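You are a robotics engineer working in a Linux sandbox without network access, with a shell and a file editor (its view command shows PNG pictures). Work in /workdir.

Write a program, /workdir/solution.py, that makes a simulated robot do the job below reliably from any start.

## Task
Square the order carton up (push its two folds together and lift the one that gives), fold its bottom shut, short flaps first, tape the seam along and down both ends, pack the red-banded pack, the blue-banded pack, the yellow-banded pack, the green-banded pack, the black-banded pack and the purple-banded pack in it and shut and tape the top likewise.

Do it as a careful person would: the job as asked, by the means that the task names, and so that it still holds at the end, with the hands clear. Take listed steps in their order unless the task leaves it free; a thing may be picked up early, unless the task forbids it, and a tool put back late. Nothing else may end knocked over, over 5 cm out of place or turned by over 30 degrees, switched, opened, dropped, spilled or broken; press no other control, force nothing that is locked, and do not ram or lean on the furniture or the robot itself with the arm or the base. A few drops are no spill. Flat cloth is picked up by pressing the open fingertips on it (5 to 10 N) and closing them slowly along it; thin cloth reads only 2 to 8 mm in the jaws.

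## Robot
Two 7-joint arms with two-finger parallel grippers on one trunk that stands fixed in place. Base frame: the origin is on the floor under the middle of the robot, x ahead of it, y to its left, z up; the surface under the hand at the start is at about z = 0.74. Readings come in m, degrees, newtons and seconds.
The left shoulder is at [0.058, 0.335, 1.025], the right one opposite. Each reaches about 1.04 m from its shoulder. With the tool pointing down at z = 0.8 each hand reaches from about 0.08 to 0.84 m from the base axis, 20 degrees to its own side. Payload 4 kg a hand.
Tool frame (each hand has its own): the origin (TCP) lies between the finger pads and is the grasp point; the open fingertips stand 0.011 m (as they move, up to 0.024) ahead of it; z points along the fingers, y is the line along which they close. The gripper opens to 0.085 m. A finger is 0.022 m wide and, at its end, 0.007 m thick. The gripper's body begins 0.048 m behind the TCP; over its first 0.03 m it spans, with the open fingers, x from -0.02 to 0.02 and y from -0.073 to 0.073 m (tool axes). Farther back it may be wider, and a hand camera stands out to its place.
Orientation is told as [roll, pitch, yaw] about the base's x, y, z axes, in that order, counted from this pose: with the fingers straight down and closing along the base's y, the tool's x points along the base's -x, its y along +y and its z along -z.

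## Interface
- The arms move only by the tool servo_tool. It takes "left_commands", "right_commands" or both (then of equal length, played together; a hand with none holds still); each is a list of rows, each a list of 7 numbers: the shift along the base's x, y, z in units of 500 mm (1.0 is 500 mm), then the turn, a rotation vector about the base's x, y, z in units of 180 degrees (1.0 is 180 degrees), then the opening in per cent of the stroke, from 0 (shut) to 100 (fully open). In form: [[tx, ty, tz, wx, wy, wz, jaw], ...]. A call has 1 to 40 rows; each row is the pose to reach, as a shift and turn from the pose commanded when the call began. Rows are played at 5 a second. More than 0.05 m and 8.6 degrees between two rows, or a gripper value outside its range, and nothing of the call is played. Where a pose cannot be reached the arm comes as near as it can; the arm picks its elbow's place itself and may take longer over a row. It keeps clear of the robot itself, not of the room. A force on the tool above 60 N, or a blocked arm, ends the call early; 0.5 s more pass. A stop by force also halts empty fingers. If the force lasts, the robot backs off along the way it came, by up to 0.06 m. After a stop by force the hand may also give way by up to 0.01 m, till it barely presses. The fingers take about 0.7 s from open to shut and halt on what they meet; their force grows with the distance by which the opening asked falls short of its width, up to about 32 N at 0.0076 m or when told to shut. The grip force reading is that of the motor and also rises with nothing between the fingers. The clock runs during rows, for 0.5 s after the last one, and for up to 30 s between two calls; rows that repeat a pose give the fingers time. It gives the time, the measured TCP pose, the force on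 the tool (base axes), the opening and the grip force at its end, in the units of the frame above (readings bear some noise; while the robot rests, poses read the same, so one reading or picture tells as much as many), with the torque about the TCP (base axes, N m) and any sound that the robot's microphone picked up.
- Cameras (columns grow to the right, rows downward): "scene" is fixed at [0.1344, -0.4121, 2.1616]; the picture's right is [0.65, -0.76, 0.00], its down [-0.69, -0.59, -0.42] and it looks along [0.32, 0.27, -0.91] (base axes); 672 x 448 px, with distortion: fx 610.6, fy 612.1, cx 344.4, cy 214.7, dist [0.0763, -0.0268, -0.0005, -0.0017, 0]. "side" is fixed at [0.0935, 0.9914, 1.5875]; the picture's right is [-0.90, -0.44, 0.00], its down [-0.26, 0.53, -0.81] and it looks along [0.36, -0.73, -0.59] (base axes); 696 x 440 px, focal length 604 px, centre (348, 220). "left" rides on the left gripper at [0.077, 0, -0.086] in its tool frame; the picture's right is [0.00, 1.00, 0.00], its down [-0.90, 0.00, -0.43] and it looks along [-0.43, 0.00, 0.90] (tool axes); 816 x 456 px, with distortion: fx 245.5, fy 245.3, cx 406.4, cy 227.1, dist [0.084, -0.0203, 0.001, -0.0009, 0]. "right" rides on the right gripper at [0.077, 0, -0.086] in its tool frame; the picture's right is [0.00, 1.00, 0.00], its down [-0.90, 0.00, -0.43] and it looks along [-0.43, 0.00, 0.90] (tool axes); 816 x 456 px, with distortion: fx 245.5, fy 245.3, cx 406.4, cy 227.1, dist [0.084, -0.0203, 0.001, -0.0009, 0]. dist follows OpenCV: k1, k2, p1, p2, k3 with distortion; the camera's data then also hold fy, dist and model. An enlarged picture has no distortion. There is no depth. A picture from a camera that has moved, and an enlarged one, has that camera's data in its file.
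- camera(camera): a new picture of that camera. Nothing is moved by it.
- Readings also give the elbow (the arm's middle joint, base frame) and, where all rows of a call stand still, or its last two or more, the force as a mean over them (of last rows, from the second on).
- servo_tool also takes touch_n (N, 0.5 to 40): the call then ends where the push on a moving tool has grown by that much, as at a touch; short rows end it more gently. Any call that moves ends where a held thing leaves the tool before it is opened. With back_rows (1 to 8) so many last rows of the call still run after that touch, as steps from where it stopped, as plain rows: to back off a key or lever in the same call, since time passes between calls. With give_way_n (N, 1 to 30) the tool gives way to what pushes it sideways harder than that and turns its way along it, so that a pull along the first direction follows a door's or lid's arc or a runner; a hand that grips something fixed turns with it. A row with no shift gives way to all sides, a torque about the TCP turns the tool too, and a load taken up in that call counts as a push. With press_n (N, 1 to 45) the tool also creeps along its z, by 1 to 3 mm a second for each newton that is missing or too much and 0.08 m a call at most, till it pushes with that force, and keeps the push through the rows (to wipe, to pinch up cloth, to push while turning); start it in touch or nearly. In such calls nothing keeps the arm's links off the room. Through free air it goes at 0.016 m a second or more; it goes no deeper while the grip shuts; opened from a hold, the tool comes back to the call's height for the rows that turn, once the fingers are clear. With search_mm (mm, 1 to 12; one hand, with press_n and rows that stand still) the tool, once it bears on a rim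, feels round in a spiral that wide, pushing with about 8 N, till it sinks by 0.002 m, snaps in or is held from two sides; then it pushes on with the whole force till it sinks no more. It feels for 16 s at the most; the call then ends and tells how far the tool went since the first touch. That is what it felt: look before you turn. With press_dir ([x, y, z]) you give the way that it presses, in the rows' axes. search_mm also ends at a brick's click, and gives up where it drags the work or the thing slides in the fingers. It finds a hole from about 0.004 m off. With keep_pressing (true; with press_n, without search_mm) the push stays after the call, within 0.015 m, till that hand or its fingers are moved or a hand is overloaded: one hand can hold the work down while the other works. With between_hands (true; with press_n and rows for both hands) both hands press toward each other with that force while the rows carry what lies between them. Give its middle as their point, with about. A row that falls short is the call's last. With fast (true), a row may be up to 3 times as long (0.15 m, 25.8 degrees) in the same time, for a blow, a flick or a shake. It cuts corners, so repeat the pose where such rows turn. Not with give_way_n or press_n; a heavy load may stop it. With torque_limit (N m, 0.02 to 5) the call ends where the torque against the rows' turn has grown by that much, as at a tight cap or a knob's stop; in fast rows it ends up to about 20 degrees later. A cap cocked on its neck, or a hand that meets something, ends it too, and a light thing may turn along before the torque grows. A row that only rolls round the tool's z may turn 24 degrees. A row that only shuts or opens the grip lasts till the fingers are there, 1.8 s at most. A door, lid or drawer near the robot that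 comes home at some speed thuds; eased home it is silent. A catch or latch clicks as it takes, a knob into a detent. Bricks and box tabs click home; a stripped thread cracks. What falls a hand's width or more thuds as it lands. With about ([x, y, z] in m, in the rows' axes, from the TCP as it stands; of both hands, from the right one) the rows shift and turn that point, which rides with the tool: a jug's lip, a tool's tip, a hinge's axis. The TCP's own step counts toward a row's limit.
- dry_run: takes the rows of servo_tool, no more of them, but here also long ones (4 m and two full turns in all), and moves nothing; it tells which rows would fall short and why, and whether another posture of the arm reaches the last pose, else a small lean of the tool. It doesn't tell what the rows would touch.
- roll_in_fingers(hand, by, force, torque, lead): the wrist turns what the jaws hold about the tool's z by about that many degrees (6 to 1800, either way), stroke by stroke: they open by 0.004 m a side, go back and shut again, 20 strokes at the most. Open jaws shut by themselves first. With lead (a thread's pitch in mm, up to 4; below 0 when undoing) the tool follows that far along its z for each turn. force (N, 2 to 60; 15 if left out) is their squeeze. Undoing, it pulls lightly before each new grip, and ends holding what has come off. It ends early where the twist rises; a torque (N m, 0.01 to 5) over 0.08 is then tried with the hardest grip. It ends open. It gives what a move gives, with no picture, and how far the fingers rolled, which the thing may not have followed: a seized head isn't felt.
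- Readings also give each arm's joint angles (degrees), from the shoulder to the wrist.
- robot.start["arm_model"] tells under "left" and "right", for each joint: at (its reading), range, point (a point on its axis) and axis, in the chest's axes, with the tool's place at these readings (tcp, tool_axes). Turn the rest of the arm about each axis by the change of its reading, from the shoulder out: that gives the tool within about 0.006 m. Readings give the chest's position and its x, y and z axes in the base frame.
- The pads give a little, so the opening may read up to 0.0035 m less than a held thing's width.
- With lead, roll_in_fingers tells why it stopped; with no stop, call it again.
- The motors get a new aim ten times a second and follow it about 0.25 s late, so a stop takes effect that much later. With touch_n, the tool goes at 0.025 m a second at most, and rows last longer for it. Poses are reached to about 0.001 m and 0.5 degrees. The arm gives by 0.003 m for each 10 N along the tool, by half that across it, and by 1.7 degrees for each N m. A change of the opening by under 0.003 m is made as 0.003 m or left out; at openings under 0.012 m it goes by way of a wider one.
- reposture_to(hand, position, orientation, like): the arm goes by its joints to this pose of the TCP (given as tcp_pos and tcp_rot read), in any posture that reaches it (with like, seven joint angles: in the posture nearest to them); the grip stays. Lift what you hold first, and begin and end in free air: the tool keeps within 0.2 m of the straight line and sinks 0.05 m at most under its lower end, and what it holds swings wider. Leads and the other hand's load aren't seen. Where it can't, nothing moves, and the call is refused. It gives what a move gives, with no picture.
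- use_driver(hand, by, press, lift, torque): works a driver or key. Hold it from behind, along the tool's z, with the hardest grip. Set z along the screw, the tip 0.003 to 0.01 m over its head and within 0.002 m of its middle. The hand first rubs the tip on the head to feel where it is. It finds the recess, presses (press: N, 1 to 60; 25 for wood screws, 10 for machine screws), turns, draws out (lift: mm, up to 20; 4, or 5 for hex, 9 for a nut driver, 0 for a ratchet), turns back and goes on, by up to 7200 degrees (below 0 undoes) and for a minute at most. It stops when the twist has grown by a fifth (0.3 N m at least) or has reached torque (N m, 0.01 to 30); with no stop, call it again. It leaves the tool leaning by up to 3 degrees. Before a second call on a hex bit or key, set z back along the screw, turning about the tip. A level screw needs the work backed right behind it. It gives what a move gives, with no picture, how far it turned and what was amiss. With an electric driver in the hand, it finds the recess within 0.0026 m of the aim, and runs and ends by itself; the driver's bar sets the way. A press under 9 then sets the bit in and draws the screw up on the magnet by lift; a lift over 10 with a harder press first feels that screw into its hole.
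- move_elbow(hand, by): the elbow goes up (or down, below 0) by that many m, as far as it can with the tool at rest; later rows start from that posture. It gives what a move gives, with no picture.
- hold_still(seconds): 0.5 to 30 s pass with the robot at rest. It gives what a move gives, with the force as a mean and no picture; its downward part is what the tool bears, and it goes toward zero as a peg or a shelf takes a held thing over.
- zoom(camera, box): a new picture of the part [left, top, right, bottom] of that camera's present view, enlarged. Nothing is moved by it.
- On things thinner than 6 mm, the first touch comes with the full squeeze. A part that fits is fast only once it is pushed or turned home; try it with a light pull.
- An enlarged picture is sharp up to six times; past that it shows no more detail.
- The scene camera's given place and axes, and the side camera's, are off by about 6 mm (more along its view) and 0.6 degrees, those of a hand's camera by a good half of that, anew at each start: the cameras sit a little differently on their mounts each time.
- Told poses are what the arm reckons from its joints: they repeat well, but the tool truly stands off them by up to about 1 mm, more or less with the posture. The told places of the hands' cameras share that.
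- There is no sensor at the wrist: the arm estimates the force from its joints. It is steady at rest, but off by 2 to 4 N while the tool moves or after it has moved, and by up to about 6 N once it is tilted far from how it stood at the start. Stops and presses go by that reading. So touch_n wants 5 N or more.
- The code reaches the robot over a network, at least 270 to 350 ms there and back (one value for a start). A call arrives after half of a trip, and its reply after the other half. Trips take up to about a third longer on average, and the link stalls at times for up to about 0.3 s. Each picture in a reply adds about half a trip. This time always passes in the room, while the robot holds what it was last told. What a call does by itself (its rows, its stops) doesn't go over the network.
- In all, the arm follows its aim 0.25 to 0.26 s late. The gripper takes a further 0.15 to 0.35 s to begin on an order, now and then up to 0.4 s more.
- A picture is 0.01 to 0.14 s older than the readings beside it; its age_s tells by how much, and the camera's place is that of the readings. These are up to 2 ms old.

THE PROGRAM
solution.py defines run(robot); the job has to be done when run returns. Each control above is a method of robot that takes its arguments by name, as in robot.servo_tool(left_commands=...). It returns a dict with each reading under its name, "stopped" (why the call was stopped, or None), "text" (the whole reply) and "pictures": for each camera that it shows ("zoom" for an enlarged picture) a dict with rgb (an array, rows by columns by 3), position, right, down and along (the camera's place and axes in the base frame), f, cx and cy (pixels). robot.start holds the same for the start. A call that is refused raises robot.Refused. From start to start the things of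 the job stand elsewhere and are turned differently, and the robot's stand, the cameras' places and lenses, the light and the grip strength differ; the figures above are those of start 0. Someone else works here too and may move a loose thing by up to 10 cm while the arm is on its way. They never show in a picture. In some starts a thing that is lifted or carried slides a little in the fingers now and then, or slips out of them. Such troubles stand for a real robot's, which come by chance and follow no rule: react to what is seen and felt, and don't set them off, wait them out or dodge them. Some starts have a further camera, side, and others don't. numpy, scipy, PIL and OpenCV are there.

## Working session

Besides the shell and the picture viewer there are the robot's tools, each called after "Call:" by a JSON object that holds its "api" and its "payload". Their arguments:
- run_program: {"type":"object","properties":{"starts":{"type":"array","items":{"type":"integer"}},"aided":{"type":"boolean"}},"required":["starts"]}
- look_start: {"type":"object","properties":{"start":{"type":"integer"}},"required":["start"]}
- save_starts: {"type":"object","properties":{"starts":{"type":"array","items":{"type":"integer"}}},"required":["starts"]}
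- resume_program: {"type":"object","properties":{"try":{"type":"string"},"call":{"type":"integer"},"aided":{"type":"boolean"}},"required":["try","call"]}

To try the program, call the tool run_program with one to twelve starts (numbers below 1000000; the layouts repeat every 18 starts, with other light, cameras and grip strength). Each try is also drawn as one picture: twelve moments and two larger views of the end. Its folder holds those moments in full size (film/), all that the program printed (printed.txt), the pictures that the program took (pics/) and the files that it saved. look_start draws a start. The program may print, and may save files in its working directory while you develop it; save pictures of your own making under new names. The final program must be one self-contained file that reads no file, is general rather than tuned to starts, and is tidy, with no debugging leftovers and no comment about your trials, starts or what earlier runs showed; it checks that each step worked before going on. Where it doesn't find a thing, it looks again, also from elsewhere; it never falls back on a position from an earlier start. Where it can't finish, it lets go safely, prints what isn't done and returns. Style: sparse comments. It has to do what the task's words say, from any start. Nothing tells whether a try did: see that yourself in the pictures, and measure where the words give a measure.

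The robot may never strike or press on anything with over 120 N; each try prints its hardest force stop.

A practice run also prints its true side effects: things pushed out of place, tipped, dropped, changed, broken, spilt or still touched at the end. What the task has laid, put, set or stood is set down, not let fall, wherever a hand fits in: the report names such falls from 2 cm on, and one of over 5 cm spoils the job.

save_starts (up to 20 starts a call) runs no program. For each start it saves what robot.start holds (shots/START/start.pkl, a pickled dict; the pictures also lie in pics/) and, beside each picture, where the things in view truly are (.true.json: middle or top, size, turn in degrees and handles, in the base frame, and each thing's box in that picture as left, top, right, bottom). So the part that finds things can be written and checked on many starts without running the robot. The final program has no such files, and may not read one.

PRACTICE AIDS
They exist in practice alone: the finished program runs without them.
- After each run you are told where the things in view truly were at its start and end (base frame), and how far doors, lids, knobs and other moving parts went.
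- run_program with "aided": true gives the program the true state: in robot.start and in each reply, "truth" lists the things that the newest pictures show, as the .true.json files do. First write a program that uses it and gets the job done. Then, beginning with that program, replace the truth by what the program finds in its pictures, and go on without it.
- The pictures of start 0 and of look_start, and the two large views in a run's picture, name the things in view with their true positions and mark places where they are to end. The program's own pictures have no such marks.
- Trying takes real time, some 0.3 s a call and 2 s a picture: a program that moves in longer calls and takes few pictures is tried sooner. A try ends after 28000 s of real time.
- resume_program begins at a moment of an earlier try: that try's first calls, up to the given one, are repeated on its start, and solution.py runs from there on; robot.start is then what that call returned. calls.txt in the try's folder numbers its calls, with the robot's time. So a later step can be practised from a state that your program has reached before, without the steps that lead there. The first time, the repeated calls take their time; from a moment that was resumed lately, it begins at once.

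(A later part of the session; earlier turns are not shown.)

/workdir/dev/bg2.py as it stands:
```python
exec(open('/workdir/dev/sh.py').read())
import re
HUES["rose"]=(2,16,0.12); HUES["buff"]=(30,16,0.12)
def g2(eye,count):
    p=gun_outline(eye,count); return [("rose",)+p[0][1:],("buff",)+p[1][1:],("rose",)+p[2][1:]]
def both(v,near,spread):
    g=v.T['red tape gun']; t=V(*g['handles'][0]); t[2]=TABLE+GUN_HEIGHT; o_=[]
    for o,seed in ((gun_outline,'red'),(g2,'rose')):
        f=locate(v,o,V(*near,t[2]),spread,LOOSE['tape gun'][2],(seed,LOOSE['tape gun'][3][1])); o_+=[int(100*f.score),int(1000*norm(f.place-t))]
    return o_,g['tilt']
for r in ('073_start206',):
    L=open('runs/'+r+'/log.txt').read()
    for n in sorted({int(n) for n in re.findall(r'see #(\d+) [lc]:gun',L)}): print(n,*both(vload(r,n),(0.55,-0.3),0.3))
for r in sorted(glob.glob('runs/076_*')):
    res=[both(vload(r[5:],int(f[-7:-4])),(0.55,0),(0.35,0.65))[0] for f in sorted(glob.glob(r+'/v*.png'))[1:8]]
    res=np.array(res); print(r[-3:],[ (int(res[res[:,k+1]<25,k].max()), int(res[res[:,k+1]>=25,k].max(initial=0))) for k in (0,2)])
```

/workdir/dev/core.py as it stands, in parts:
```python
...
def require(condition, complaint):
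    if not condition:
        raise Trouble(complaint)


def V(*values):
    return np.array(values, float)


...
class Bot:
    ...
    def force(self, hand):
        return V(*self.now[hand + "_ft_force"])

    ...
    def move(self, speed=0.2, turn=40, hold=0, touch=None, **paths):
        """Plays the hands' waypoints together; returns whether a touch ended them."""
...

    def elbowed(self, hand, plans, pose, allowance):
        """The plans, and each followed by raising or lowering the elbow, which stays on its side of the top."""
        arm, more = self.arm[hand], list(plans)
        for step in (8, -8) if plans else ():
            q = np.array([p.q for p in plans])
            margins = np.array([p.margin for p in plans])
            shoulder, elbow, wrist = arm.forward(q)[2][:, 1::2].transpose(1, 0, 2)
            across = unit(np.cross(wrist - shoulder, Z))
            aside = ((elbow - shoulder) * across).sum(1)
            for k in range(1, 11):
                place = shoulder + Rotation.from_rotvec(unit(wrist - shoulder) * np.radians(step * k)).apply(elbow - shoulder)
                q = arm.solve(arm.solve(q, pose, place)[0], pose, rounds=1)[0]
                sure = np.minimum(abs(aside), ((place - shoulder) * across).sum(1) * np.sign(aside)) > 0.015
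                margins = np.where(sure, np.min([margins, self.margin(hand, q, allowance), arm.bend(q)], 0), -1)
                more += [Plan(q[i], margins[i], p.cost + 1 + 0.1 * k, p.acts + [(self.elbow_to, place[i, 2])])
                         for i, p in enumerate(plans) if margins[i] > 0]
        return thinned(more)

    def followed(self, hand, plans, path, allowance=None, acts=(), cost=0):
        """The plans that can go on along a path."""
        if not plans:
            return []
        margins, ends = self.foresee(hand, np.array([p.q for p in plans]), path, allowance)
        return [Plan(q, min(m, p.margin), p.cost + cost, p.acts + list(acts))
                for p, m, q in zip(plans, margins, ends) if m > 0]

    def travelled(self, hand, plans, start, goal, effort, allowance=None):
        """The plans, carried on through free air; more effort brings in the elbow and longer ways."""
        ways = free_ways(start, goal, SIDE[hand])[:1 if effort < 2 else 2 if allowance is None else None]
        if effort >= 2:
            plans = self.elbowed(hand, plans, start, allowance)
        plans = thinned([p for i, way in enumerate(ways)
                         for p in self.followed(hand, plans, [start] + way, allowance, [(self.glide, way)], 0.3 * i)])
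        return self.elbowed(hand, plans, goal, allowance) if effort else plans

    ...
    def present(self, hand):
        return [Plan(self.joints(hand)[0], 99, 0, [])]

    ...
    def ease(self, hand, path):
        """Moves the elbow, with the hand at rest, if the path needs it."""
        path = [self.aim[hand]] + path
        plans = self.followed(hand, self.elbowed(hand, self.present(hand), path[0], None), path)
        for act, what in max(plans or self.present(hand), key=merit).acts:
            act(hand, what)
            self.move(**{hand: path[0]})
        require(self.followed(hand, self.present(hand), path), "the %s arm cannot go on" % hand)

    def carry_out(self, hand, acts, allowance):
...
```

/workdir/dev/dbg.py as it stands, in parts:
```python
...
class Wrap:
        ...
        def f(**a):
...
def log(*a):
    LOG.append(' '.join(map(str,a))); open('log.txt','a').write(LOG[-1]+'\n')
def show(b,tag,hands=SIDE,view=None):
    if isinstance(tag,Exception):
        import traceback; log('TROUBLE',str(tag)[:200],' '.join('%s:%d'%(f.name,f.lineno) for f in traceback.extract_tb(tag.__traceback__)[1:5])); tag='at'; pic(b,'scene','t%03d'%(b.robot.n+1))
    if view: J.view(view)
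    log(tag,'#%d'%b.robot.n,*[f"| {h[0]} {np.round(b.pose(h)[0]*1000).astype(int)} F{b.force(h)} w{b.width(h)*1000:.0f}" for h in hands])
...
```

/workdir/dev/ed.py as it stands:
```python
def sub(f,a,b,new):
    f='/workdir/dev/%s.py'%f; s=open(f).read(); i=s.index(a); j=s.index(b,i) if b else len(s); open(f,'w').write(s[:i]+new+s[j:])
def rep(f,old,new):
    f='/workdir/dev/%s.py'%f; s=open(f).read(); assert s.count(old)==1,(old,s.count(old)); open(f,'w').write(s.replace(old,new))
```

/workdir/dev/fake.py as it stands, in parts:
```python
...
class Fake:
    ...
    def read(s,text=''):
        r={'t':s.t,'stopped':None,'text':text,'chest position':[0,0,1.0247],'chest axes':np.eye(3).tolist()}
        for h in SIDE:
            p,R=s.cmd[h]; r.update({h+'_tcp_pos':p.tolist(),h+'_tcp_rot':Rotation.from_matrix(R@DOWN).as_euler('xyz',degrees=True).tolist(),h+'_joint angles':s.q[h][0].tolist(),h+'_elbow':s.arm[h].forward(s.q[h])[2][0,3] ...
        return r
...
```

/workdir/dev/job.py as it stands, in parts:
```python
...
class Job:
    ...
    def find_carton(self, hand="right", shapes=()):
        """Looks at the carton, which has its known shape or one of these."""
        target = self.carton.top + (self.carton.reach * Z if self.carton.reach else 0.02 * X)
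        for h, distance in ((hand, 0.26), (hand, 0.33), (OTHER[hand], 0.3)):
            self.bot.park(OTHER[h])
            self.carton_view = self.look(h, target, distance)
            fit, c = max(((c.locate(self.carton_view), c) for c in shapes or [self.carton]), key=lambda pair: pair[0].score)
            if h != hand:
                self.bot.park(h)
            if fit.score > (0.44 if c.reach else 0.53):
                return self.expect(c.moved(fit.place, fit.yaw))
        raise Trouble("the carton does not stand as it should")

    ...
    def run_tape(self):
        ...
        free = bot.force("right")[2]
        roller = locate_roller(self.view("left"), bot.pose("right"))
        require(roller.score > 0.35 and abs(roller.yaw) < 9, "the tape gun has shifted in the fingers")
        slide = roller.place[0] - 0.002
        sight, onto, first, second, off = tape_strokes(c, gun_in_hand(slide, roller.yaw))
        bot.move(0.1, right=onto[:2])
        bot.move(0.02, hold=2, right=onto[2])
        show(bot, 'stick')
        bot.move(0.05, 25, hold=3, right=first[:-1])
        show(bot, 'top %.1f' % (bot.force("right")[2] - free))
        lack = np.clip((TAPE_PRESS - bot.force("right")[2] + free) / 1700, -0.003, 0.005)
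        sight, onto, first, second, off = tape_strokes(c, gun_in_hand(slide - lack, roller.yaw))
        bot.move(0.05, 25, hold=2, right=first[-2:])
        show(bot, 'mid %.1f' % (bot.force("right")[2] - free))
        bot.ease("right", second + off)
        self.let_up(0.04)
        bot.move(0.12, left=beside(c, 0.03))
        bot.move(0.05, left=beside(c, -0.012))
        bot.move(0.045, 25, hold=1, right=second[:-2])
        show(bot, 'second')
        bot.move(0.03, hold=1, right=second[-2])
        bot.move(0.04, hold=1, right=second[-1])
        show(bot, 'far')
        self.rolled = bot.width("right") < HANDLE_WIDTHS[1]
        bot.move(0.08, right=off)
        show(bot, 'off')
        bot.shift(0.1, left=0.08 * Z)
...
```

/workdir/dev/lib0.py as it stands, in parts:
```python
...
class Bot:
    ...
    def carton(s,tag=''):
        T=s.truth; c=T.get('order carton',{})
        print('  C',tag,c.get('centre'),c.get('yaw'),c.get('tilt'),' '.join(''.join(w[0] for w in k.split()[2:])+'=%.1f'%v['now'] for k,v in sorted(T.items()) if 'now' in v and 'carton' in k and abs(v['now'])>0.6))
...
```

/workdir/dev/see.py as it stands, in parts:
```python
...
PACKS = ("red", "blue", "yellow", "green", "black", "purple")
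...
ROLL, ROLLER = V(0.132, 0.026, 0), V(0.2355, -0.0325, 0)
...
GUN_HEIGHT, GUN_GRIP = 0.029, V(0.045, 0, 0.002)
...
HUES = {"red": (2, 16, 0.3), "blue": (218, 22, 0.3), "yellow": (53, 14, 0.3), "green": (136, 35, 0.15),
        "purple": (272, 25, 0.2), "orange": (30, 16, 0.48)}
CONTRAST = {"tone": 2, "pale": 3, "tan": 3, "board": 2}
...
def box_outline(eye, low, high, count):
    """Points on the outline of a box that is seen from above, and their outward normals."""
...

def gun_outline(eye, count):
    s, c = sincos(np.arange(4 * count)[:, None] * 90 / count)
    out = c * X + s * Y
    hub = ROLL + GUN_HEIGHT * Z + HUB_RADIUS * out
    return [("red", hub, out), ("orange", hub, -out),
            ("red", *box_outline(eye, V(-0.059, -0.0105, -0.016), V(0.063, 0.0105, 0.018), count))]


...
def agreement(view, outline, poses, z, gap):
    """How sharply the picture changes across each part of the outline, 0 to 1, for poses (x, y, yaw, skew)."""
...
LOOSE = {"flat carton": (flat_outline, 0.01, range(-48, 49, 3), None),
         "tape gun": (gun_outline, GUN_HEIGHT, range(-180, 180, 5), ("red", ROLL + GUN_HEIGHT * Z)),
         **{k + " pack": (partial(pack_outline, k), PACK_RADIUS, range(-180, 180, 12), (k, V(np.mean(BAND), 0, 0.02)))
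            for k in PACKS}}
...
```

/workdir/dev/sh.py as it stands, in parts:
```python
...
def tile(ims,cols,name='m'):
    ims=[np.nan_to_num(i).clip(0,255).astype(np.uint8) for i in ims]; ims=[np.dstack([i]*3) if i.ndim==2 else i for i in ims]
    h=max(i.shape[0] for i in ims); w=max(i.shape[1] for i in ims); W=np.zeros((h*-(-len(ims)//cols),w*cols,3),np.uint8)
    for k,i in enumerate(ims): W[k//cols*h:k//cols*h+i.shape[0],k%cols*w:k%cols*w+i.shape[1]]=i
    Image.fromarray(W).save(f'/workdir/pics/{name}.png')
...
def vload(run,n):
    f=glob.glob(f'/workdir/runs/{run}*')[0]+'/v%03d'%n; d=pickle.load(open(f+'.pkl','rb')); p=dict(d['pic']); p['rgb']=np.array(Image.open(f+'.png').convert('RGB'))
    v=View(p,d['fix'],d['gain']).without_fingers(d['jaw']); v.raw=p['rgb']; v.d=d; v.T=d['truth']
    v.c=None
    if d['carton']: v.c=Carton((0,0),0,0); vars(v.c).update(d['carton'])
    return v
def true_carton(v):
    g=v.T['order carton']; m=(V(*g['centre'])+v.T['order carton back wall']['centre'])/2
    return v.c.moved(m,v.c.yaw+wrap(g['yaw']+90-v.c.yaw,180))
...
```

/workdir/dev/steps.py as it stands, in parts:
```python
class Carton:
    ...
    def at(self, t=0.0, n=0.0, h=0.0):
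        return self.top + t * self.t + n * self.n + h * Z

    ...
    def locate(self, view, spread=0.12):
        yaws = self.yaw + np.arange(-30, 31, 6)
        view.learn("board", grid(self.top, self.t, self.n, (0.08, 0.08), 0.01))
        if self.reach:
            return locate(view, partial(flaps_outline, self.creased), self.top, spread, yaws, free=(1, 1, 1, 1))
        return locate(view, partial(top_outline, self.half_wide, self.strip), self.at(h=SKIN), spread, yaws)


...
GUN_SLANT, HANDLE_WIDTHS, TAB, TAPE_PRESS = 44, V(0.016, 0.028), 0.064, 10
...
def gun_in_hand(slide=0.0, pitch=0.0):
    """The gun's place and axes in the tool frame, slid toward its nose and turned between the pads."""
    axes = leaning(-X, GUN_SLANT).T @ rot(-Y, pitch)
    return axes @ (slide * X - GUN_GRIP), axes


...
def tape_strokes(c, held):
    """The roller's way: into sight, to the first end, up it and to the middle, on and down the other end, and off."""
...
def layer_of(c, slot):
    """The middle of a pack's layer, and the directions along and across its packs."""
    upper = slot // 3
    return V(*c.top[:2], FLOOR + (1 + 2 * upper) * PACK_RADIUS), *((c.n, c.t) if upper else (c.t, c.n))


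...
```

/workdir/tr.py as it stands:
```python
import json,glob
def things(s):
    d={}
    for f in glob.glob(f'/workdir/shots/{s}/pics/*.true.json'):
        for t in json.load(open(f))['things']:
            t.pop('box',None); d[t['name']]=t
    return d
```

```bash
cd /workdir && grep -E "TROUBLE|roller|^top|^mid|snap|^stick|  gun " runs/076_start221/log.txt | cut -c1-130 | sed 's/| l .*| r/| r/'; cat dev/tv.py
```

```text
   gun [ 27.   1. -27.] 93
   see #110 roller [0.019 0.   ] -4/0.0 (85)
stick #112 | r [ 708  -70 1110] F[ 1.3 -3.4 -5.3] w22
top -0.8 #113 | r [ 656  -24 1185] F[-3.3  1.1 -4.6] w22
  #114 servo heard: snap
mid 0.5 #114 | r [ 569   48 1180] F[-2.8  0.3 -3.3] w22
  #123 servo heard: snap
TROUBLE the tape does not cover the seam and both ends tape:1528 require:36
   gun [ 28.   1. -28.] 94
   see #168 roller [0.019 0.   ] -5/0.0 (85)
stick #170 | r [ 708  -69 1110] F[ 1.6 -4.4 -3.8] w22
top 3.3 #171 | r [ 655  -24 1186] F[-2.3 -0.8  0.1] w22
mid 7.8 #172 | r [ 569   49 1185] F[-2.4 -0.3  4.6] w22
  #181 servo heard: snap
TROUBLE the tape does not cover the seam and both ends tape:1528 require:36
   gun [ 27.  -0. -27.] 93
   see #227 roller [0.02 0.  ] -4/0.0 (80)
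stick #229 | r [ 710  -70 1111] F[ 2.8 -4.4 -3.8] w22
top -1.1 #230 | r [ 656  -24 1186] F[-2.3 -0.3 -4. ] w22
  #231 servo heard: snap
mid -0.2 #231 | r [ 569   50 1180] F[-2.9 -0.3 -3.1] w22
  #240 servo heard: snap
TROUBLE the tape does not cover the seam and both ends tape:1528 require:36
   gun [ 27.   0. -27.] 93
   see #287 roller [0.019 0.   ] -4/0.0 (81)
stick #289 | r [ 709  -70 1110] F[ 2.6 -4.4 -3.7] w22
top -0.1 #290 | r [ 656  -24 1185] F[-3.6  0.  -4.3] w22
  #291 servo heard: snap
mid 3.9 #291 | r [ 569   48 1180] F[-4.2 -0.1 -0.3] w22
  #300 servo heard: snap
TROUBLE the tape does not cover the seam and both ends tape:1528 require:36
   gun [ 27.   0. -27.] 93
   see #347 roller [0.02 0.  ] -4/0.0 (75)
stick #349 | r [ 710  -70 1111] F[ 3.4 -4.  -4. ] w22
top -1.1 #350 | r [ 657  -25 1186] F[-2.3  0.4 -5. ] w22
  #351 servo heard: snap
mid -0.4 #351 | r [ 570   48 1180] F[-1.5  0.2 -4.3] w22
  #360 servo heard: snap
TROUBLE the tape does not cover the seam and both ends tape:1528 require:36
   gun [ 28.   0. -27.] 93
   see #406 roller [0.019 0.   ] -4/0.0 (78)
stick #408 | r [ 710  -70 1110] F[ 2.9 -3.1 -3.4] w22
top -0.5 #409 | r [ 657  -25 1185] F[-2.9  0.2 -3.2] w22
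  #410 servo heard: snap
mid 2.6 #410 | r [ 570   48 1180] F[-2.5 -0.1 -0.1] w22
  #419 servo heard: snap
TROUBLE the tape does not cover the seam and both ends tape:1528 require:36
# tiles of the far end (left camera) for each tape check of runs
exec(open('/workdir/dev/sh.py').read())
ims=[]
for d in sorted(sum([glob.glob('/workdir/runs/'+p) for p in sys.argv[1:]],[])):
    fs=sorted(glob.glob(d+'/pics/*_left.png')); last={}
    for f in fs:
        j=json.load(open(f[:-4]+'.json')); p,a=V(*j['position']),V(*j['along'])
        if 0.25<p[0]<0.47 and 0.05<p[1]<0.36 and 0.98<p[2]<1.26 and a[0]>0.3 and abs(a[1])<0.5 and int(f.split('/')[-1][:3])>80: last[p[2]>1.1]=f
    for k,f in last.items():
        im=np.array(Image.open(f).convert('RGB'))[60:340,308:508]; im=cv2.resize(im,None,fx=.6,fy=.6,interpolation=cv2.INTER_AREA)
        im=(255*(im/255)**0.7).astype(np.uint8); cv2.putText(im,d[-3:]+' '+f.split('/')[-1][:3],(2,12),0,0.45,(255,255,0),1); ims.append(im)
tile(ims,12)
```

```bash
cd /workdir && sed -i "s/g=v.T\['red tape gun'\]; t=V(\*g\['handles'\]\[0\]); t\[2\]=TABLE+GUN_HEIGHT; o_=\[\]/g=v.T.get('red tape gun',{'handles':[[9,9,9]],'tilt':0}); t=V(*g['handles'][0]); t[2]=TABLE+GUN_HEIGHT; o_=[]/; s/>=25,k/>=60,k/" dev/bg2.py && python3 dev/bg2.py | tail -12; grep -n "TAPE_PRESS" dev/steps.py; for s in 214 215 224 230; do echo "--- $s"; grep -B9 -A3 -m1 TROUBLE runs/076_start$s/log.txt | cut -c1-170; done
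```

```text
214 [(77, 6), (82, 9)]
215 [(75, 5), (77, 7)]
216 [(57, 10), (82, 19)]
217 [(80, 6), (94, 32)]
219 [(79, 7), (83, 24)]
220 [(80, 61), (83, 67)]
221 [(80, 8), (83, 10)]
223 [(79, 65), (83, 69)]
224 [(63, 5), (66, 8)]
225 [(80, 75), (83, 79)]
228 [(79, 7), (82, 8)]
230 [(74, 16), (82, 37)]
162:GUN_SLANT, HANDLE_WIDTHS, TAB, TAPE_PRESS = 44, V(0.016, 0.028), 0.064, 10
--- 214
   held #258 green [12. -0.  1.] 90
   held #261 green [12.  0.  2.] 90
slide [0. 0. 0.] 0.73 #261
    moved #263 green-ba [0.541, 0.053, 0.875] -28.0 90
    moved #264 green-ba [0.541, 0.053, 0.825] -32.0 90
down #264 | l [548  64 827] F[1.5 2.1 1.7] w49
    moved #267 green-ba [0.511, 0.073, 0.772] -33.0 90
   see #270 locate [0.58  0.025] 55/2.2 (86) err [-0.1 -0.3] 0.0
   see #270 packed [0.516 0.063] -117/0.0 (28)
TROUBLE the green pack is not in the carton pack:1641 require:36
at #271 | l [ 519   25 1132] F[ 1.3 -0.1  0. ] w85 | r [ 420 -340 1060] F[-0.8 -0.1 -0.8] w85
   see #279 locate [0.58  0.025] 55/2.0 (84) err [-0.8 -0.1] 0.2
   see #279 packed [0.563 0.068] -35/0.0 (43)
--- 215
down #298 | r [583  31 830] F[-1.5  0.2  1.1] w49
   see #303 locate [0.576 0.02 ] 55/1.8 (86) err [-1.7 -1.5] 0.3
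   see #303 packed [0.574 0.021] -123/0.0 (100)
== 15 line it up #303 t893
  swing right [-57  21 -75  95  20  80 -21] off 3
   see #307 locate [0.575 0.02 ] 56/0.8 (80) err [-2.7 -1.5] 1.0
== 16 fold the top #307 t906
  swing left [ 48  28  21  56  -4  89 -31] off 0
  elbow left -0.024 [ 64  33  56  56 -25  93 -18]
TROUBLE the carton has moved fold:1388 require:36
at #313 | l [ 443  110 1023] F[2.9 1.5 0.5] w68 | r [ 707  -41 1025] F[-2.  -1.   0.6] w0
  swing left [ 61  18  83  98 -18  80  25] off 3
  elbow left 0.05 [ 50  28  25  56  -7  90 -29]
--- 224
  swing left [-34  10 -39  95   7  77  -6] off 3
  elbow left -0.015 [-52  17 -66  94  16  79 -16]
  elbow left -0.082 [ -56   40 -100   94   40   93  -44]
astride #96 | l [518  88 984] F[ 1.7  2.  19.7] w79 | r [ 521 -364  921] F[ 0.9 -0.1  1. ] w85
   see #97 hold_shut [0.586 0.034] 49/0.0 (81) err [0.5 0.5] -0.7
  C  #97 [0.583, 0.035, 0.961] -40.0 90 bbf=90 btf=3 fbf=90 ftf=1 lbf=90 lw=88 rbf=90
   see #99 c:gun [ 0.498 -0.367] -8/0.0 (65) err [-11.2   1.8] -0.7
   gun [ 27.  -1. -29.] 106
   see #106 roller [0.001 0.   ] -18/0.0 (81)
TROUBLE the tape gun has shifted in the fingers tape:1525 run_tape:1473 require:36
at #107 | l [518  88 984] F[ 1.9  1.5 19.2] w79 | r [ 591   66 1197] F[ 0.3 -1.5 -3.9] w25
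  #111 servo stopped in row 5 (left hand): the held thing left the tool
  elbow right -0.027 [  4  28 -66  60  46  62  -6]
--- 230
  elbow right -0.015 [-15  47 -27  93 -48  46 -63]
  elbow right -0.031 [-24  52 -44  92 -30  39 -76]
  elbow left -0.015 [-24  54 -22  73 -34  73 -61]
  elbow left -0.04 [-34  60 -45  73 -14  67 -74]
   see #190 locate [0.511 0.079] 85/2.5 (46) err [-32.8   2.1] -0.1
== 8 line it up #190 t608
   see #192 locate [0.502 0.079] 85/2.4 (40) err [-42.5   3. ] 0.1
   see #194 locate [0.543 0.076] 84/-1.5 (41) err [-0.8 -0.7] -1.0
   see #197 locate [0.43  0.081] 88/0.5 (35) err [-113.8    4.4] 3.4
TROUBLE the carton does not stand as it should line_up:1369 find_carton:1299
at #199 | l [ 420  340 1060] F[ 0.1  1.3 -0.9] w85 | r [ 419 -332 1061] F[-1.1  0.   0.4] w85
   see #207 locate [0.498 0.08 ] 86/5.2 (37) err [-45.8   3.3] 0.9
   see #209 locate [0.542 0.075] 84/-1.1 (48) err [-1.7 -1. ] -0.6
```

```bash
cd /workdir && sed -n '162,237p;396,452p' dev/job.py; grep "see.* locate" runs/076_start230/log.txt | cut -c1-90 | sed -n '8,30p'; cat > /tmp/a.py <<'EOF'
exec(open('/workdir/dev/sh.py').read())
ims=[vload(r,n).raw[:380,158:658] for r,n in (('076_start230',192),('076_start230',194),('076_start214',270),('076_start215',312))]
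tile(ims,2)
EOF
python3 /tmp/a.py
```

```text
    def stand_up(self):
        self.turn(Carton(self.spot, 10, BOTTOM_UP), -Y, (HALF_TUBE, HALF_LONG + SKIN, HALF_WIDE + SKIN),
                  (0.03, 0.03), Z, dict.fromkeys(SIDE, (38, -30)), 0.005)

    def tip_on_end(self):
        self.turn(Carton(self.spot, 85, TABLE + 2 * HALF_LONG + SKIN, 0, strip=0.18), X, (HALF_LONG + SKIN, HALF_WIDE + SKIN, HALF_TALL),
                  (0.04, 0.06), -X, {"left": (-38, -38), "right": (35, -35)})

    def stand_upright(self):
        self.turn(Carton(self.spot, 85, UPRIGHT), X, (HALF_TALL, HALF_WIDE + SKIN, HALF_LONG + SKIN),
                  (-0.005, 0.055), -X, {"left": (-35, -38), "right": (-15, -38)})

    def line_up(self):
        """Brings the open carton to where both arms reach it well."""
        yaw = 48 if self.carton.top[2] > UPRIGHT else np.interp(self.spot[0], (0.54, 0.585), (64, 57))
        for _ in range(3):
            c = self.find_carton("left")
            goal = c.moved(self.spot, yaw)
            if same_pose(c, goal, 0.02, 6):
                return
            slide_by_flap(self.bot, c, goal)
            self.expect(goal)
        raise Trouble("the carton does not stay in place")

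    def fold(self):
        """Creases the short flaps, holds them down and creases the long ones over them."""
        bot = self.bot
        if self.retrying and not self.find_carton("left", [self.carton.folded(k) for k in (0, 2, 3, 4)]).creased:
            self.line_up()
        c = self.carton
        if c.creased == 4:
            return
        left, right = folding(c)
        bot.reach("left", sum(left, []))
        bot.reach("right", right[0] + right[1], right[2] + right[3])
        require(self.retrying or c.rim(self.view("left"))[0] > 0.33, "the carton has moved")
        bot.move(0.08, left=left[0], right=right[0])
        show(bot, 'short')
        bot.move(0.12, left=left[1], right=right[1])
        bot.move(0.12, left=left[2][:2])
        bot.move(0.04, left=left[2][2:])
        show(bot, 'straddle')
        bot.reach("right", right[2] + right[3])
        bot.move(0.08, right=right[2])
        show(bot, 'near')
        bot.move(left=left[3])
        bot.move(0.08, left=left[4])
        show(bot, 'far')
        bot.move(0.1, left=left[5], right=right[3])
        require(self.find_carton("right", [c.folded(k) for k in (0, 2, 4)]).creased == 4, "the flaps are not creased")

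    def hold_shut(self):
        """The left hand presses both long flaps down."""
        bot, c = self.bot, self.carton
        bot.elbow_out["left"] = ELBOW_OUT
        try:
            bot.reach("left", [astride(c, 0.1), astride(c, -0.012), astride(c, 0.03), beside(c, 0.03), beside(c, -0.012)])
        finally:
            bot.elbow_out["left"] = ELBOW_IN
        for _ in range(3):
            bot.move(left=astride(c, 0.1))
            require(not bot.move(0.025, touch=30, left=astride(c, 0.015)), "the flaps do not go down")
            bot.move(0.08, hold=2, left=astride(c, -0.012))
            show(bot, 'astride')
            fit = locate(self.view("left"), lid_outline, c.at(h=SKIN), 0.05, c.yaw + np.arange(-12, 13, 4))
            require(fit.score > 0.55, "the flaps do not lie shut")
            before, c = c, self.expect(c.moved(fit.place, fit.yaw))
            if same_pose(c, before, 0.011):
                return
            self.let_up(0.1)
        raise Trouble("the carton slides away")

    def let_up(self, by):
        p, R, _ = self.bot.aim["left"]
        self.bot.move(0.12, left=[(p + 0.008 * Z, R, 100), (p + by * Z, R, 100)])

    def stow(self, slot, side):
        bot, c = self.bot, self.carton
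        hand, sign, taken = self.bring_pack(slot, side)
        view = self.view(hand)
        slide = slide_of(taken, view.within(*bot.pose(hand)))
        show(bot, 'slide %s %.2f' % (slide.place, slide.score), [])
        require(slide.score > 0.2 and norm(slide.place) < 0.015, "the pack has shifted in the fingers")
        require(c.rim(view)[1] > 0.5 / (1 + self.retrying), "the carton has moved")
        lower, release, roll, out = stowing(c, slot, side, sign, slide.place)
        bot.move(0.08, **{hand: lower[:3]})
        for aside in np.outer([0] if side else [0, 0.018, -0.018], layer_of(c, slot)[2]):
            bot.move(0.08, **{hand: shifted(lower[3], aside)})
            bot.move(0.025, touch=20, **{hand: shifted(lower[4], aside)})
            show(bot, 'down', [hand])
            if bot.pose(hand)[0][2] < lower[4][0][2] + 0.015:
                break
            bot.move(0.08, **{hand: shifted(lower[3], aside)})
        else:
            raise Trouble("the pack finds no room")
        bot.load[hand] = []
        bot.grip(hand, release[0][2])
        bot.move(0.06, **{hand: [shifted(release[1], aside)] + roll[:1]})
        if roll:
            bot.move(0.04, **{hand: roll[1:]})
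        bot.move(0.12, **{hand: out})
        return hand

    def roll_aside(self, slot, fit):
        """Rolls a pack that has come to rest in the way of the next to the wall."""
        bot, c = self.bot, self.carton
        (middle, along, across), axis = layer_of(c, slot), rot(Z, fit.yaw) @ X
        lying = (fit.place - middle - axis * ((fit.place - middle) @ along) / (axis @ along)) @ across
        if slot % 3 == 0:
            self.sides[slot:slot + 2] = (1, -1) if lying > -0.02 else (-1, 1)
        side = self.sides[slot]
        if side * lying < 0.052 or abs(axis @ across) > 0.3:
            ways = [stowing(c, slot, side, sign, lying=min(side * lying, 0.045)) for sign in (1, -1)]
            path = max((lower[:3] + roll + out for lower, _, roll, out in ways), key=partial(bot.comfort, "left"))
            bot.park("right")
            bot.reach("left", path)
            bot.move(0.08, left=path[:4])
            bot.move(0.025, touch=20, left=path[4:-1])
            show(bot, 'rolled %.3f' % lying, ['left'])
            bot.move(0.08, left=path[-1])

    def pack(self, slot):
        if self.retrying:
            self.find_carton()
        if not (self.retrying and locate_packed(self.carton, self.carton_view, slot)):
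            for earlier in range(slot - slot % 3, slot):
                fit = locate_packed(self.carton, self.carton_view, earlier)
                if fit:
                    self.roll_aside(earlier, fit)
            self.find_carton(self.stow(slot, self.sides[slot]))
            require(locate_packed(self.carton, self.carton_view, slot), "the %s pack is not in the carton" % PACKS[slot])
        del self.seen[PACKS[slot] + " pack"]

   see #93 locate [0.547 0.081] 49/-0.9 (68) err [-0.7 -0.2] 0.0
   see #157 locate [0.548 0.08 ] 49/0.0 (79) err [-0.6 -0.8] -0.5
   see #175 locate [0.542 0.074] 85/0.0 (81) err [-46.    0.3] 89.9
   see #177 locate [0.542 0.074] 85/0.0 (81) err [-45.8   0.7] 90.0
   see #190 locate [0.511 0.079] 85/2.5 (46) err [-32.8   2.1] -0.1
   see #192 locate [0.502 0.079] 85/2.4 (40) err [-42.5   3. ] 0.1
   see #194 locate [0.543 0.076] 84/-1.5 (41) err [-0.8 -0.7] -1.0
   see #197 locate [0.43  0.081] 88/0.5 (35) err [-113.8    4.4] 3.4
   see #207 locate [0.498 0.08 ] 86/5.2 (37) err [-45.8   3.3] 0.9
   see #209 locate [0.542 0.075] 84/-1.1 (48) err [-1.7 -1. ] -0.6
   see #217 locate [0.542 0.075] 63/0.5 (85) err [ 0.4 -1.4] -0.2
   see #237 locate [0.543 0.077] 63/0.8 (85) err [ 0.2 -1.1] 0.6
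   see #257 locate [0.541 0.073] 63/0.8 (85) err [ 0.4 -1. ] 0.1
   see #276 locate [0.54  0.073] 63/0.9 (86) err [-0.2 -0.6] -0.0
   see #296 locate [0.54  0.073] 63/0.9 (85) err [-0.1 -0.6] 0.0
   see #317 locate [0.541 0.072] 63/0.1 (78) err [ 0.6 -1.5] 0.3
   see #337 locate [0.541 0.072] 64/-0.7 (78) err [ 0.6 -1.7] 0.5
   see #341 locate [0.541 0.073] 63/0.9 (85) err [ 0.2 -0.5] -0.1
   see #360 locate [0.541 0.004] 65/2.8 (18) err [ -0.2 -72.6] 0.9
   see #360 locate [ 0.6   -0.024] 66/-0.3 (28) err [  58.8 -100.4] 1.8
   see #360 locate [0.543 0.075] 64/-0.2 (59) err [ 1.5 -1.7] 0.4
```

View /workdir/pics/m.png

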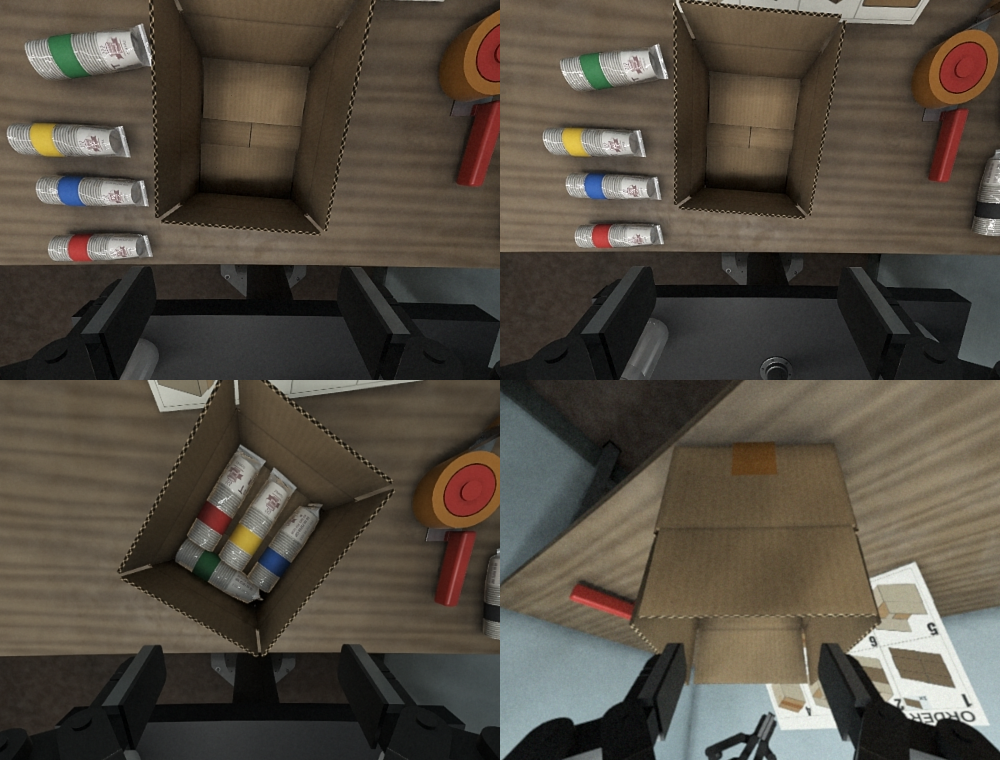

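```bash
cd /workdir && sed -n '/^class Carton/,/^class Leaflet/p' dev/steps.py | head -80; sed -n '/^def layer_of/,/^def stowing/p;/^def locate_packed/,/^$/p' dev/steps.py; sed -n '148,161p' dev/job.py
```

```text
class Carton:
    """The carton: t runs along the seam toward the robot's left, n across it; its flaps reach above its top."""

    def __init__(self, xy, yaw, top, reach=FLAP, half_wide=HALF_WIDE, creased=0, strip=0):
        self.top = self.place = V(xy[0], xy[1], top)
        self.yaw = yaw
        self.t = rot(Z, yaw) @ Y
        self.n = np.cross(self.t, Z)
        self.reach, self.half_wide, self.creased, self.strip = reach, half_wide, creased, strip

    def moved(self, xy, yaw):
        return Carton(xy, yaw, self.top[2], self.reach, self.half_wide, self.creased, self.strip)

    def folded(self, creased=4):
        return Carton(self.top, self.yaw, self.top[2], SPRUNG if creased == 4 else FLAP, creased=creased)

    def shut(self):
        return Carton(self.top, self.yaw, self.top[2], 0, strip=1)

    def at(self, t=0.0, n=0.0, h=0.0):
        return self.top + t * self.t + n * self.n + h * Z

    def flap(self, out, angle, radius, off=SKIN):
        """A point outside the flap whose wall faces out, folded in by that angle."""
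        short = abs(out @ self.t) > 0.5
        s, c = sincos(angle)
        hinge = self.top + (out * HALF_LONG - SHORT_DROP * Z if short else out * HALF_WIDE)
        return hinge + radius * (Z * c - out * s) + off * (out * c + Z * s)

    def distance(self, points):
        d = points - self.top
        beyond = np.stack([abs(d @ self.t) - HALF_LONG, abs(d @ self.n) - self.half_wide, d[..., 2] - self.reach], -1)
        return norm(np.maximum(beyond, 0)) + np.minimum(beyond.max(-1), 0)

    def rim(self, view):
        """How well the upright flaps' edges show where they should, the best first."""
        edges = agreement(view, partial(flaps_outline, 0), V(*self.top[:2], self.yaw, 0)[None], self.top[2], 0.006)
        return -np.sort(-edges[:, 0])

    def locate(self, view, spread=0.12):
        yaws = self.yaw + np.arange(-30, 31, 6)
        view.learn("board", grid(self.top, self.t, self.n, (0.08, 0.08), 0.01))
        if self.reach:
            return locate(view, partial(flaps_outline, self.creased), self.top, spread, yaws, free=(1, 1, 1, 1))
        return locate(view, partial(top_outline, self.half_wide, self.strip), self.at(h=SKIN), spread, yaws)


class Leaflet(Fit):
def layer_of(c, slot):
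    """The middle of a pack's layer, and the directions along and across its packs."""
    upper = slot // 3
    return V(*c.top[:2], FLOOR + (1 + 2 * upper) * PACK_RADIUS), *((c.n, c.t) if upper else (c.t, c.n))


def stowing(c, slot, side, sign, slid=0 * X, lying=None):
def locate_packed(c, view, slot):
    """Where a pack lies in the carton, or None."""
    fit = locate(view, partial(band_outline, PACKS[slot]), layer_of(c, slot)[0], 0.12, *LOOSE[PACKS[slot] + " pack"][2:])
    return fit if fit.score > 0.4 and c.distance(fit.place + rot(Z, fit.yaw)[:, 0] * np.mean(BAND)) < 0 else None
    def turn(self, goal, rising, half, grip, camera, slants, offset=0.0):
        """A quarter turn of the carton; rising and camera are given along its t, n and z."""
        c = self.find_carton("right", [self.carton, goal] if self.retrying else ())
        if c.top[2] == goal.top[2]:
            return
        axes = V(c.t, c.n, Z)
        quarter_turn(self.bot, c.moved(c.at(offset), c.yaw), goal, rising @ axes, half, grip, camera @ axes, slants)
        self.expect(goal)
        try:
            self.find_carton("left" if goal.reach else "right")
        except self.faults:
            self.carton = c
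            raise
```

```bash
cd /workdir && cat > /tmp/a.py <<'EOF'
exec(open('/workdir/dev/sh.py').read())
for n in (190,192,194,197,207,209,217):
    v=vload('076_start230',n); c=true_carton(v); f=c.locate(v,0.01)
    print(n,v.c.top,c.top,f.place,round(f.score,2),agreement(v,partial(flaps_outline,0),V(*f.place[:2],f.yaw,f.skew)[None],c.top[2],0.004).T)
v=vload('076_start214',270); c=true_carton(v)
for s in (3,0): print(locate(v, partial(band_outline, 'green'), layer_of(c, s)[0], 0.12, *LOOSE["green pack"][2:]))
for r in ('076_start215','076_start217','076_start219'):
  import re
  for n in re.findall(r'see #(\d+) packed',open(f'runs/{r}/log.txt').read())[-1:]:
    v=vload(r,int(n)); c=true_carton(v)
    for k in ('green','black','purple'): print(k,[(round(f.score,2),round(f.yaw)) for s in (3,0) for f in [locate(v, partial(band_outline, k), layer_of(c, s)[0], 0.12, *LOOSE[k+" pack"][2:])]])
EOF
python3 /tmp/a.py
```

```text
190 [0.543 0.076 0.878] [0.544 0.077 0.878] [0.544 0.076 0.878] 0.32 [[0.854 0.    0.857 0.83 ]]
192 [0.511 0.079 0.878] [0.544 0.077 0.878] [0.544 0.076 0.878] 0.32 [[0.868 0.    0.857 0.845]]
194 [0.511 0.079 0.878] [0.544 0.077 0.878] [0.543 0.076 0.878] 0.41 [[0.761 0.182 0.82  0.815]]
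197 [0.511 0.079 0.878] [0.544 0.077 0.878] [0.546 0.075 0.878] 0.29 [[0.776 0.    0.767 0.765]]
207 [0.511 0.079 0.878] [0.544 0.077 0.878] [0.544 0.076 0.878] 0.32 [[0.86  0.    0.85  0.845]]
209 [0.511 0.079 0.878] [0.544 0.077 0.878] [0.542 0.076 0.878] 0.48 [[0.761 0.298 0.814 0.802]]
217 [0.543 0.076 0.878] [0.542 0.076 0.878] [0.542 0.075 0.878] 0.86 [[0.847 0.913 0.849 0.856]]
Fit(place=array([0.516, 0.062, 0.823]), yaw=np.float64(-116.69000000000001), skew=np.float64(0.0), score=np.float64(0.3144281208515167))
Fit(place=array([0.511, 0.075, 0.771]), yaw=np.float64(-122.97000000000003), skew=np.float64(0.0), score=np.float64(0.8823699802160263))
green [(np.float64(0.96), 57), (np.float64(1.0), -120)]
black [(np.float64(1.0), -127), (np.float64(1.0), -126)]
purple [(np.float64(1.0), -125), (np.float64(1.0), 57)]
green [(np.float64(0.88), 65), (np.float64(0.98), -117)]
black [(np.float64(0.97), -124), (np.float64(0.97), 60)]
purple [(np.float64(1.0), -118), (np.float64(1.0), -119)]
green [(np.float64(0.98), -123), (np.float64(1.0), 57)]
black [(np.float64(0.99), -124), (np.float64(0.99), 55)]
purple [(np.float64(1.0), -126), (np.float64(1.0), 55)]
```

```bash
cd /workdir && cat > /tmp/e.py <<'EOF'
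exec(open('/workdir/dev/ed.py').read())
rep('job','target = self.carton.top + (self.carton.reach * Z if self.carton.reach else 0.02 * X)','target = self.carton.at(h=self.carton.reach) + 0.02 * X')
rep('steps','''    """Where a pack lies in the carton, or None."""
    fit = locate(view, partial(band_outline, PACKS[slot]), layer_of(c, slot)[0], 0.12, *LOOSE[PACKS[slot] + " pack"][2:])
''','''    """Where a pack lies in the carton, in its layer or sunk to the floor, or None."""
    fit = max((locate(view, partial(band_outline, PACKS[slot]), layer_of(c, s)[0], 0.12, *LOOSE[PACKS[slot] + " pack"][2:])
               for s in range(slot, -1, -3)), key=lambda f: f.score + 5 * f.place[2])
''')
rep('see','''"purple": (272, 25, 0.2), "orange": (30, 16, 0.48)}''','''"purple": (272, 25, 0.2), "orange": (30, 16, 0.48), "reddish": (2, 16, 0.12), "brownish": (30, 16, 0.12)}''')
rep('see','''def gun_outline(eye, count):
''','''def gun_outline(eye, count):
    """The hub and the handle, by hue alone since they gleam."""
''')
rep('see','''    return [("red", hub, out), ("orange", hub, -out),
            ("red", *box_outline(eye, V(-0.059''','''    return [("reddish", hub, out), ("brownish", hub, -out),
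            ("reddish", *box_outline(eye, V(-0.059''')
rep('see','("red", ROLL + GUN_HEIGHT * Z)','("reddish", ROLL + GUN_HEIGHT * Z)')
rep('core','''    def elbowed(self, hand, plans, pose, allowance):
        """The plans, and each followed by raising or lowering the elbow, which stays on its side of the top."""''','''    def elbowed(self, hand, plans, pose, allowance, doubt=0.015):
        """The plans, and each followed by raising or lowering the elbow, if its side of the top is beyond doubt."""''')
rep('core','np.sign(aside)) > 0.015','np.sign(aside)) > doubt')
rep('core','''        if effort >= 2:
            plans = self.elbowed(hand, plans, start, allowance)''','''        doubt = 0.04 if allowance is None else 0.015
        if effort >= 2:
            plans = self.elbowed(hand, plans, start, allowance, doubt)''')
rep('core','self.elbowed(hand, plans, goal, allowance) if effort','self.elbowed(hand, plans, goal, allowance, doubt) if effort')
rep('core','''        require(self.followed(hand, self.present(hand), path), "the %s arm cannot go on" % hand)
''','')
sub('job','''        bot.move(0.05, 25, hold=3, right=first[:-1])''','''        show(bot, 'mid''','''        bot.move(0.05, 25, hold=3, right=first[:-1])
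        for _ in range(4):
            lack = TAPE_PRESS - bot.force("right")[2] + free
            show(bot, 'top %.1f' % (TAPE_PRESS - lack))
            slide -= np.clip(lack / 1700, -0.003, 0.005)
            sight, onto, first, second, off = tape_strokes(c, gun_in_hand(slide, roller.yaw))
            bot.move(0.05, hold=3, right=first[-2])
            if lack < 5:
                break
        bot.move(0.05, 25, hold=2, right=first[-1])
''')
EOF
cat dev/ed.py; python3 /tmp/e.py; sed -n '/def run_tape/,/def tape_holds/p' dev/job.py; grep -h "^top\|^mid" runs/076_*/log.txt | wc -l
```

```text
def sub(f,a,b,new):
    f='/workdir/dev/%s.py'%f; s=open(f).read(); i=s.index(a); j=s.index(b,i) if b else len(s); open(f,'w').write(s[:i]+new+s[j:])
def rep(f,old,new):
    f='/workdir/dev/%s.py'%f; s=open(f).read(); assert s.count(old)==1,(old,s.count(old)); open(f,'w').write(s.replace(old,new))
    def run_tape(self):
        bot, c = self.bot, self.carton
        sight, onto, first, second, off = tape_strokes(c, gun_in_hand())
        bot.reach("right", sight + onto + first, first[-1:] + second + off)
        bot.move(0.08, hold=3, right=sight)
        free = bot.force("right")[2]
        roller = locate_roller(self.view("left"), bot.pose("right"))
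        require(roller.score > 0.35 and abs(roller.yaw) < 9, "the tape gun has shifted in the fingers")
        slide = roller.place[0] - 0.002
        sight, onto, first, second, off = tape_strokes(c, gun_in_hand(slide, roller.yaw))
        bot.move(0.1, right=onto[:2])
        bot.move(0.02, hold=2, right=onto[2])
        show(bot, 'stick')
        bot.move(0.05, 25, hold=3, right=first[:-1])
        for _ in range(4):
            lack = TAPE_PRESS - bot.force("right")[2] + free
            show(bot, 'top %.1f' % (TAPE_PRESS - lack))
            slide -= np.clip(lack / 1700, -0.003, 0.005)
            sight, onto, first, second, off = tape_strokes(c, gun_in_hand(slide, roller.yaw))
            bot.move(0.05, hold=3, right=first[-2])
            if lack < 5:
                break
        bot.move(0.05, 25, hold=2, right=first[-1])
        show(bot, 'mid %.1f' % (bot.force("right")[2] - free))
        bot.ease("right", second + off)
        self.let_up(0.04)
        bot.move(0.12, left=beside(c, 0.03))
        bot.move(0.05, left=beside(c, -0.012))
        bot.move(0.045, 25, hold=1, right=second[:-2])
        show(bot, 'second')
        bot.move(0.03, hold=1, right=second[-2])
        bot.move(0.04, hold=1, right=second[-1])
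        show(bot, 'far')
        self.rolled = bot.width("right") < HANDLE_WIDTHS[1]
        bot.move(0.08, right=off)
        show(bot, 'off')
        bot.shift(0.1, left=0.08 * Z)

    def tape_holds(self):
56
```

```bash
cd /workdir; ./mkf && cp solution.py dev/final_077.py && python3 -m pyflakes solution.py; python3 -c "import solution" && wc solution.py && grep -c "show(" solution.py
```

```text
 1690 10795 84151 solution.py
 1690 10795 84151 solution.py
0
python3.13: No module named pyflakes
```

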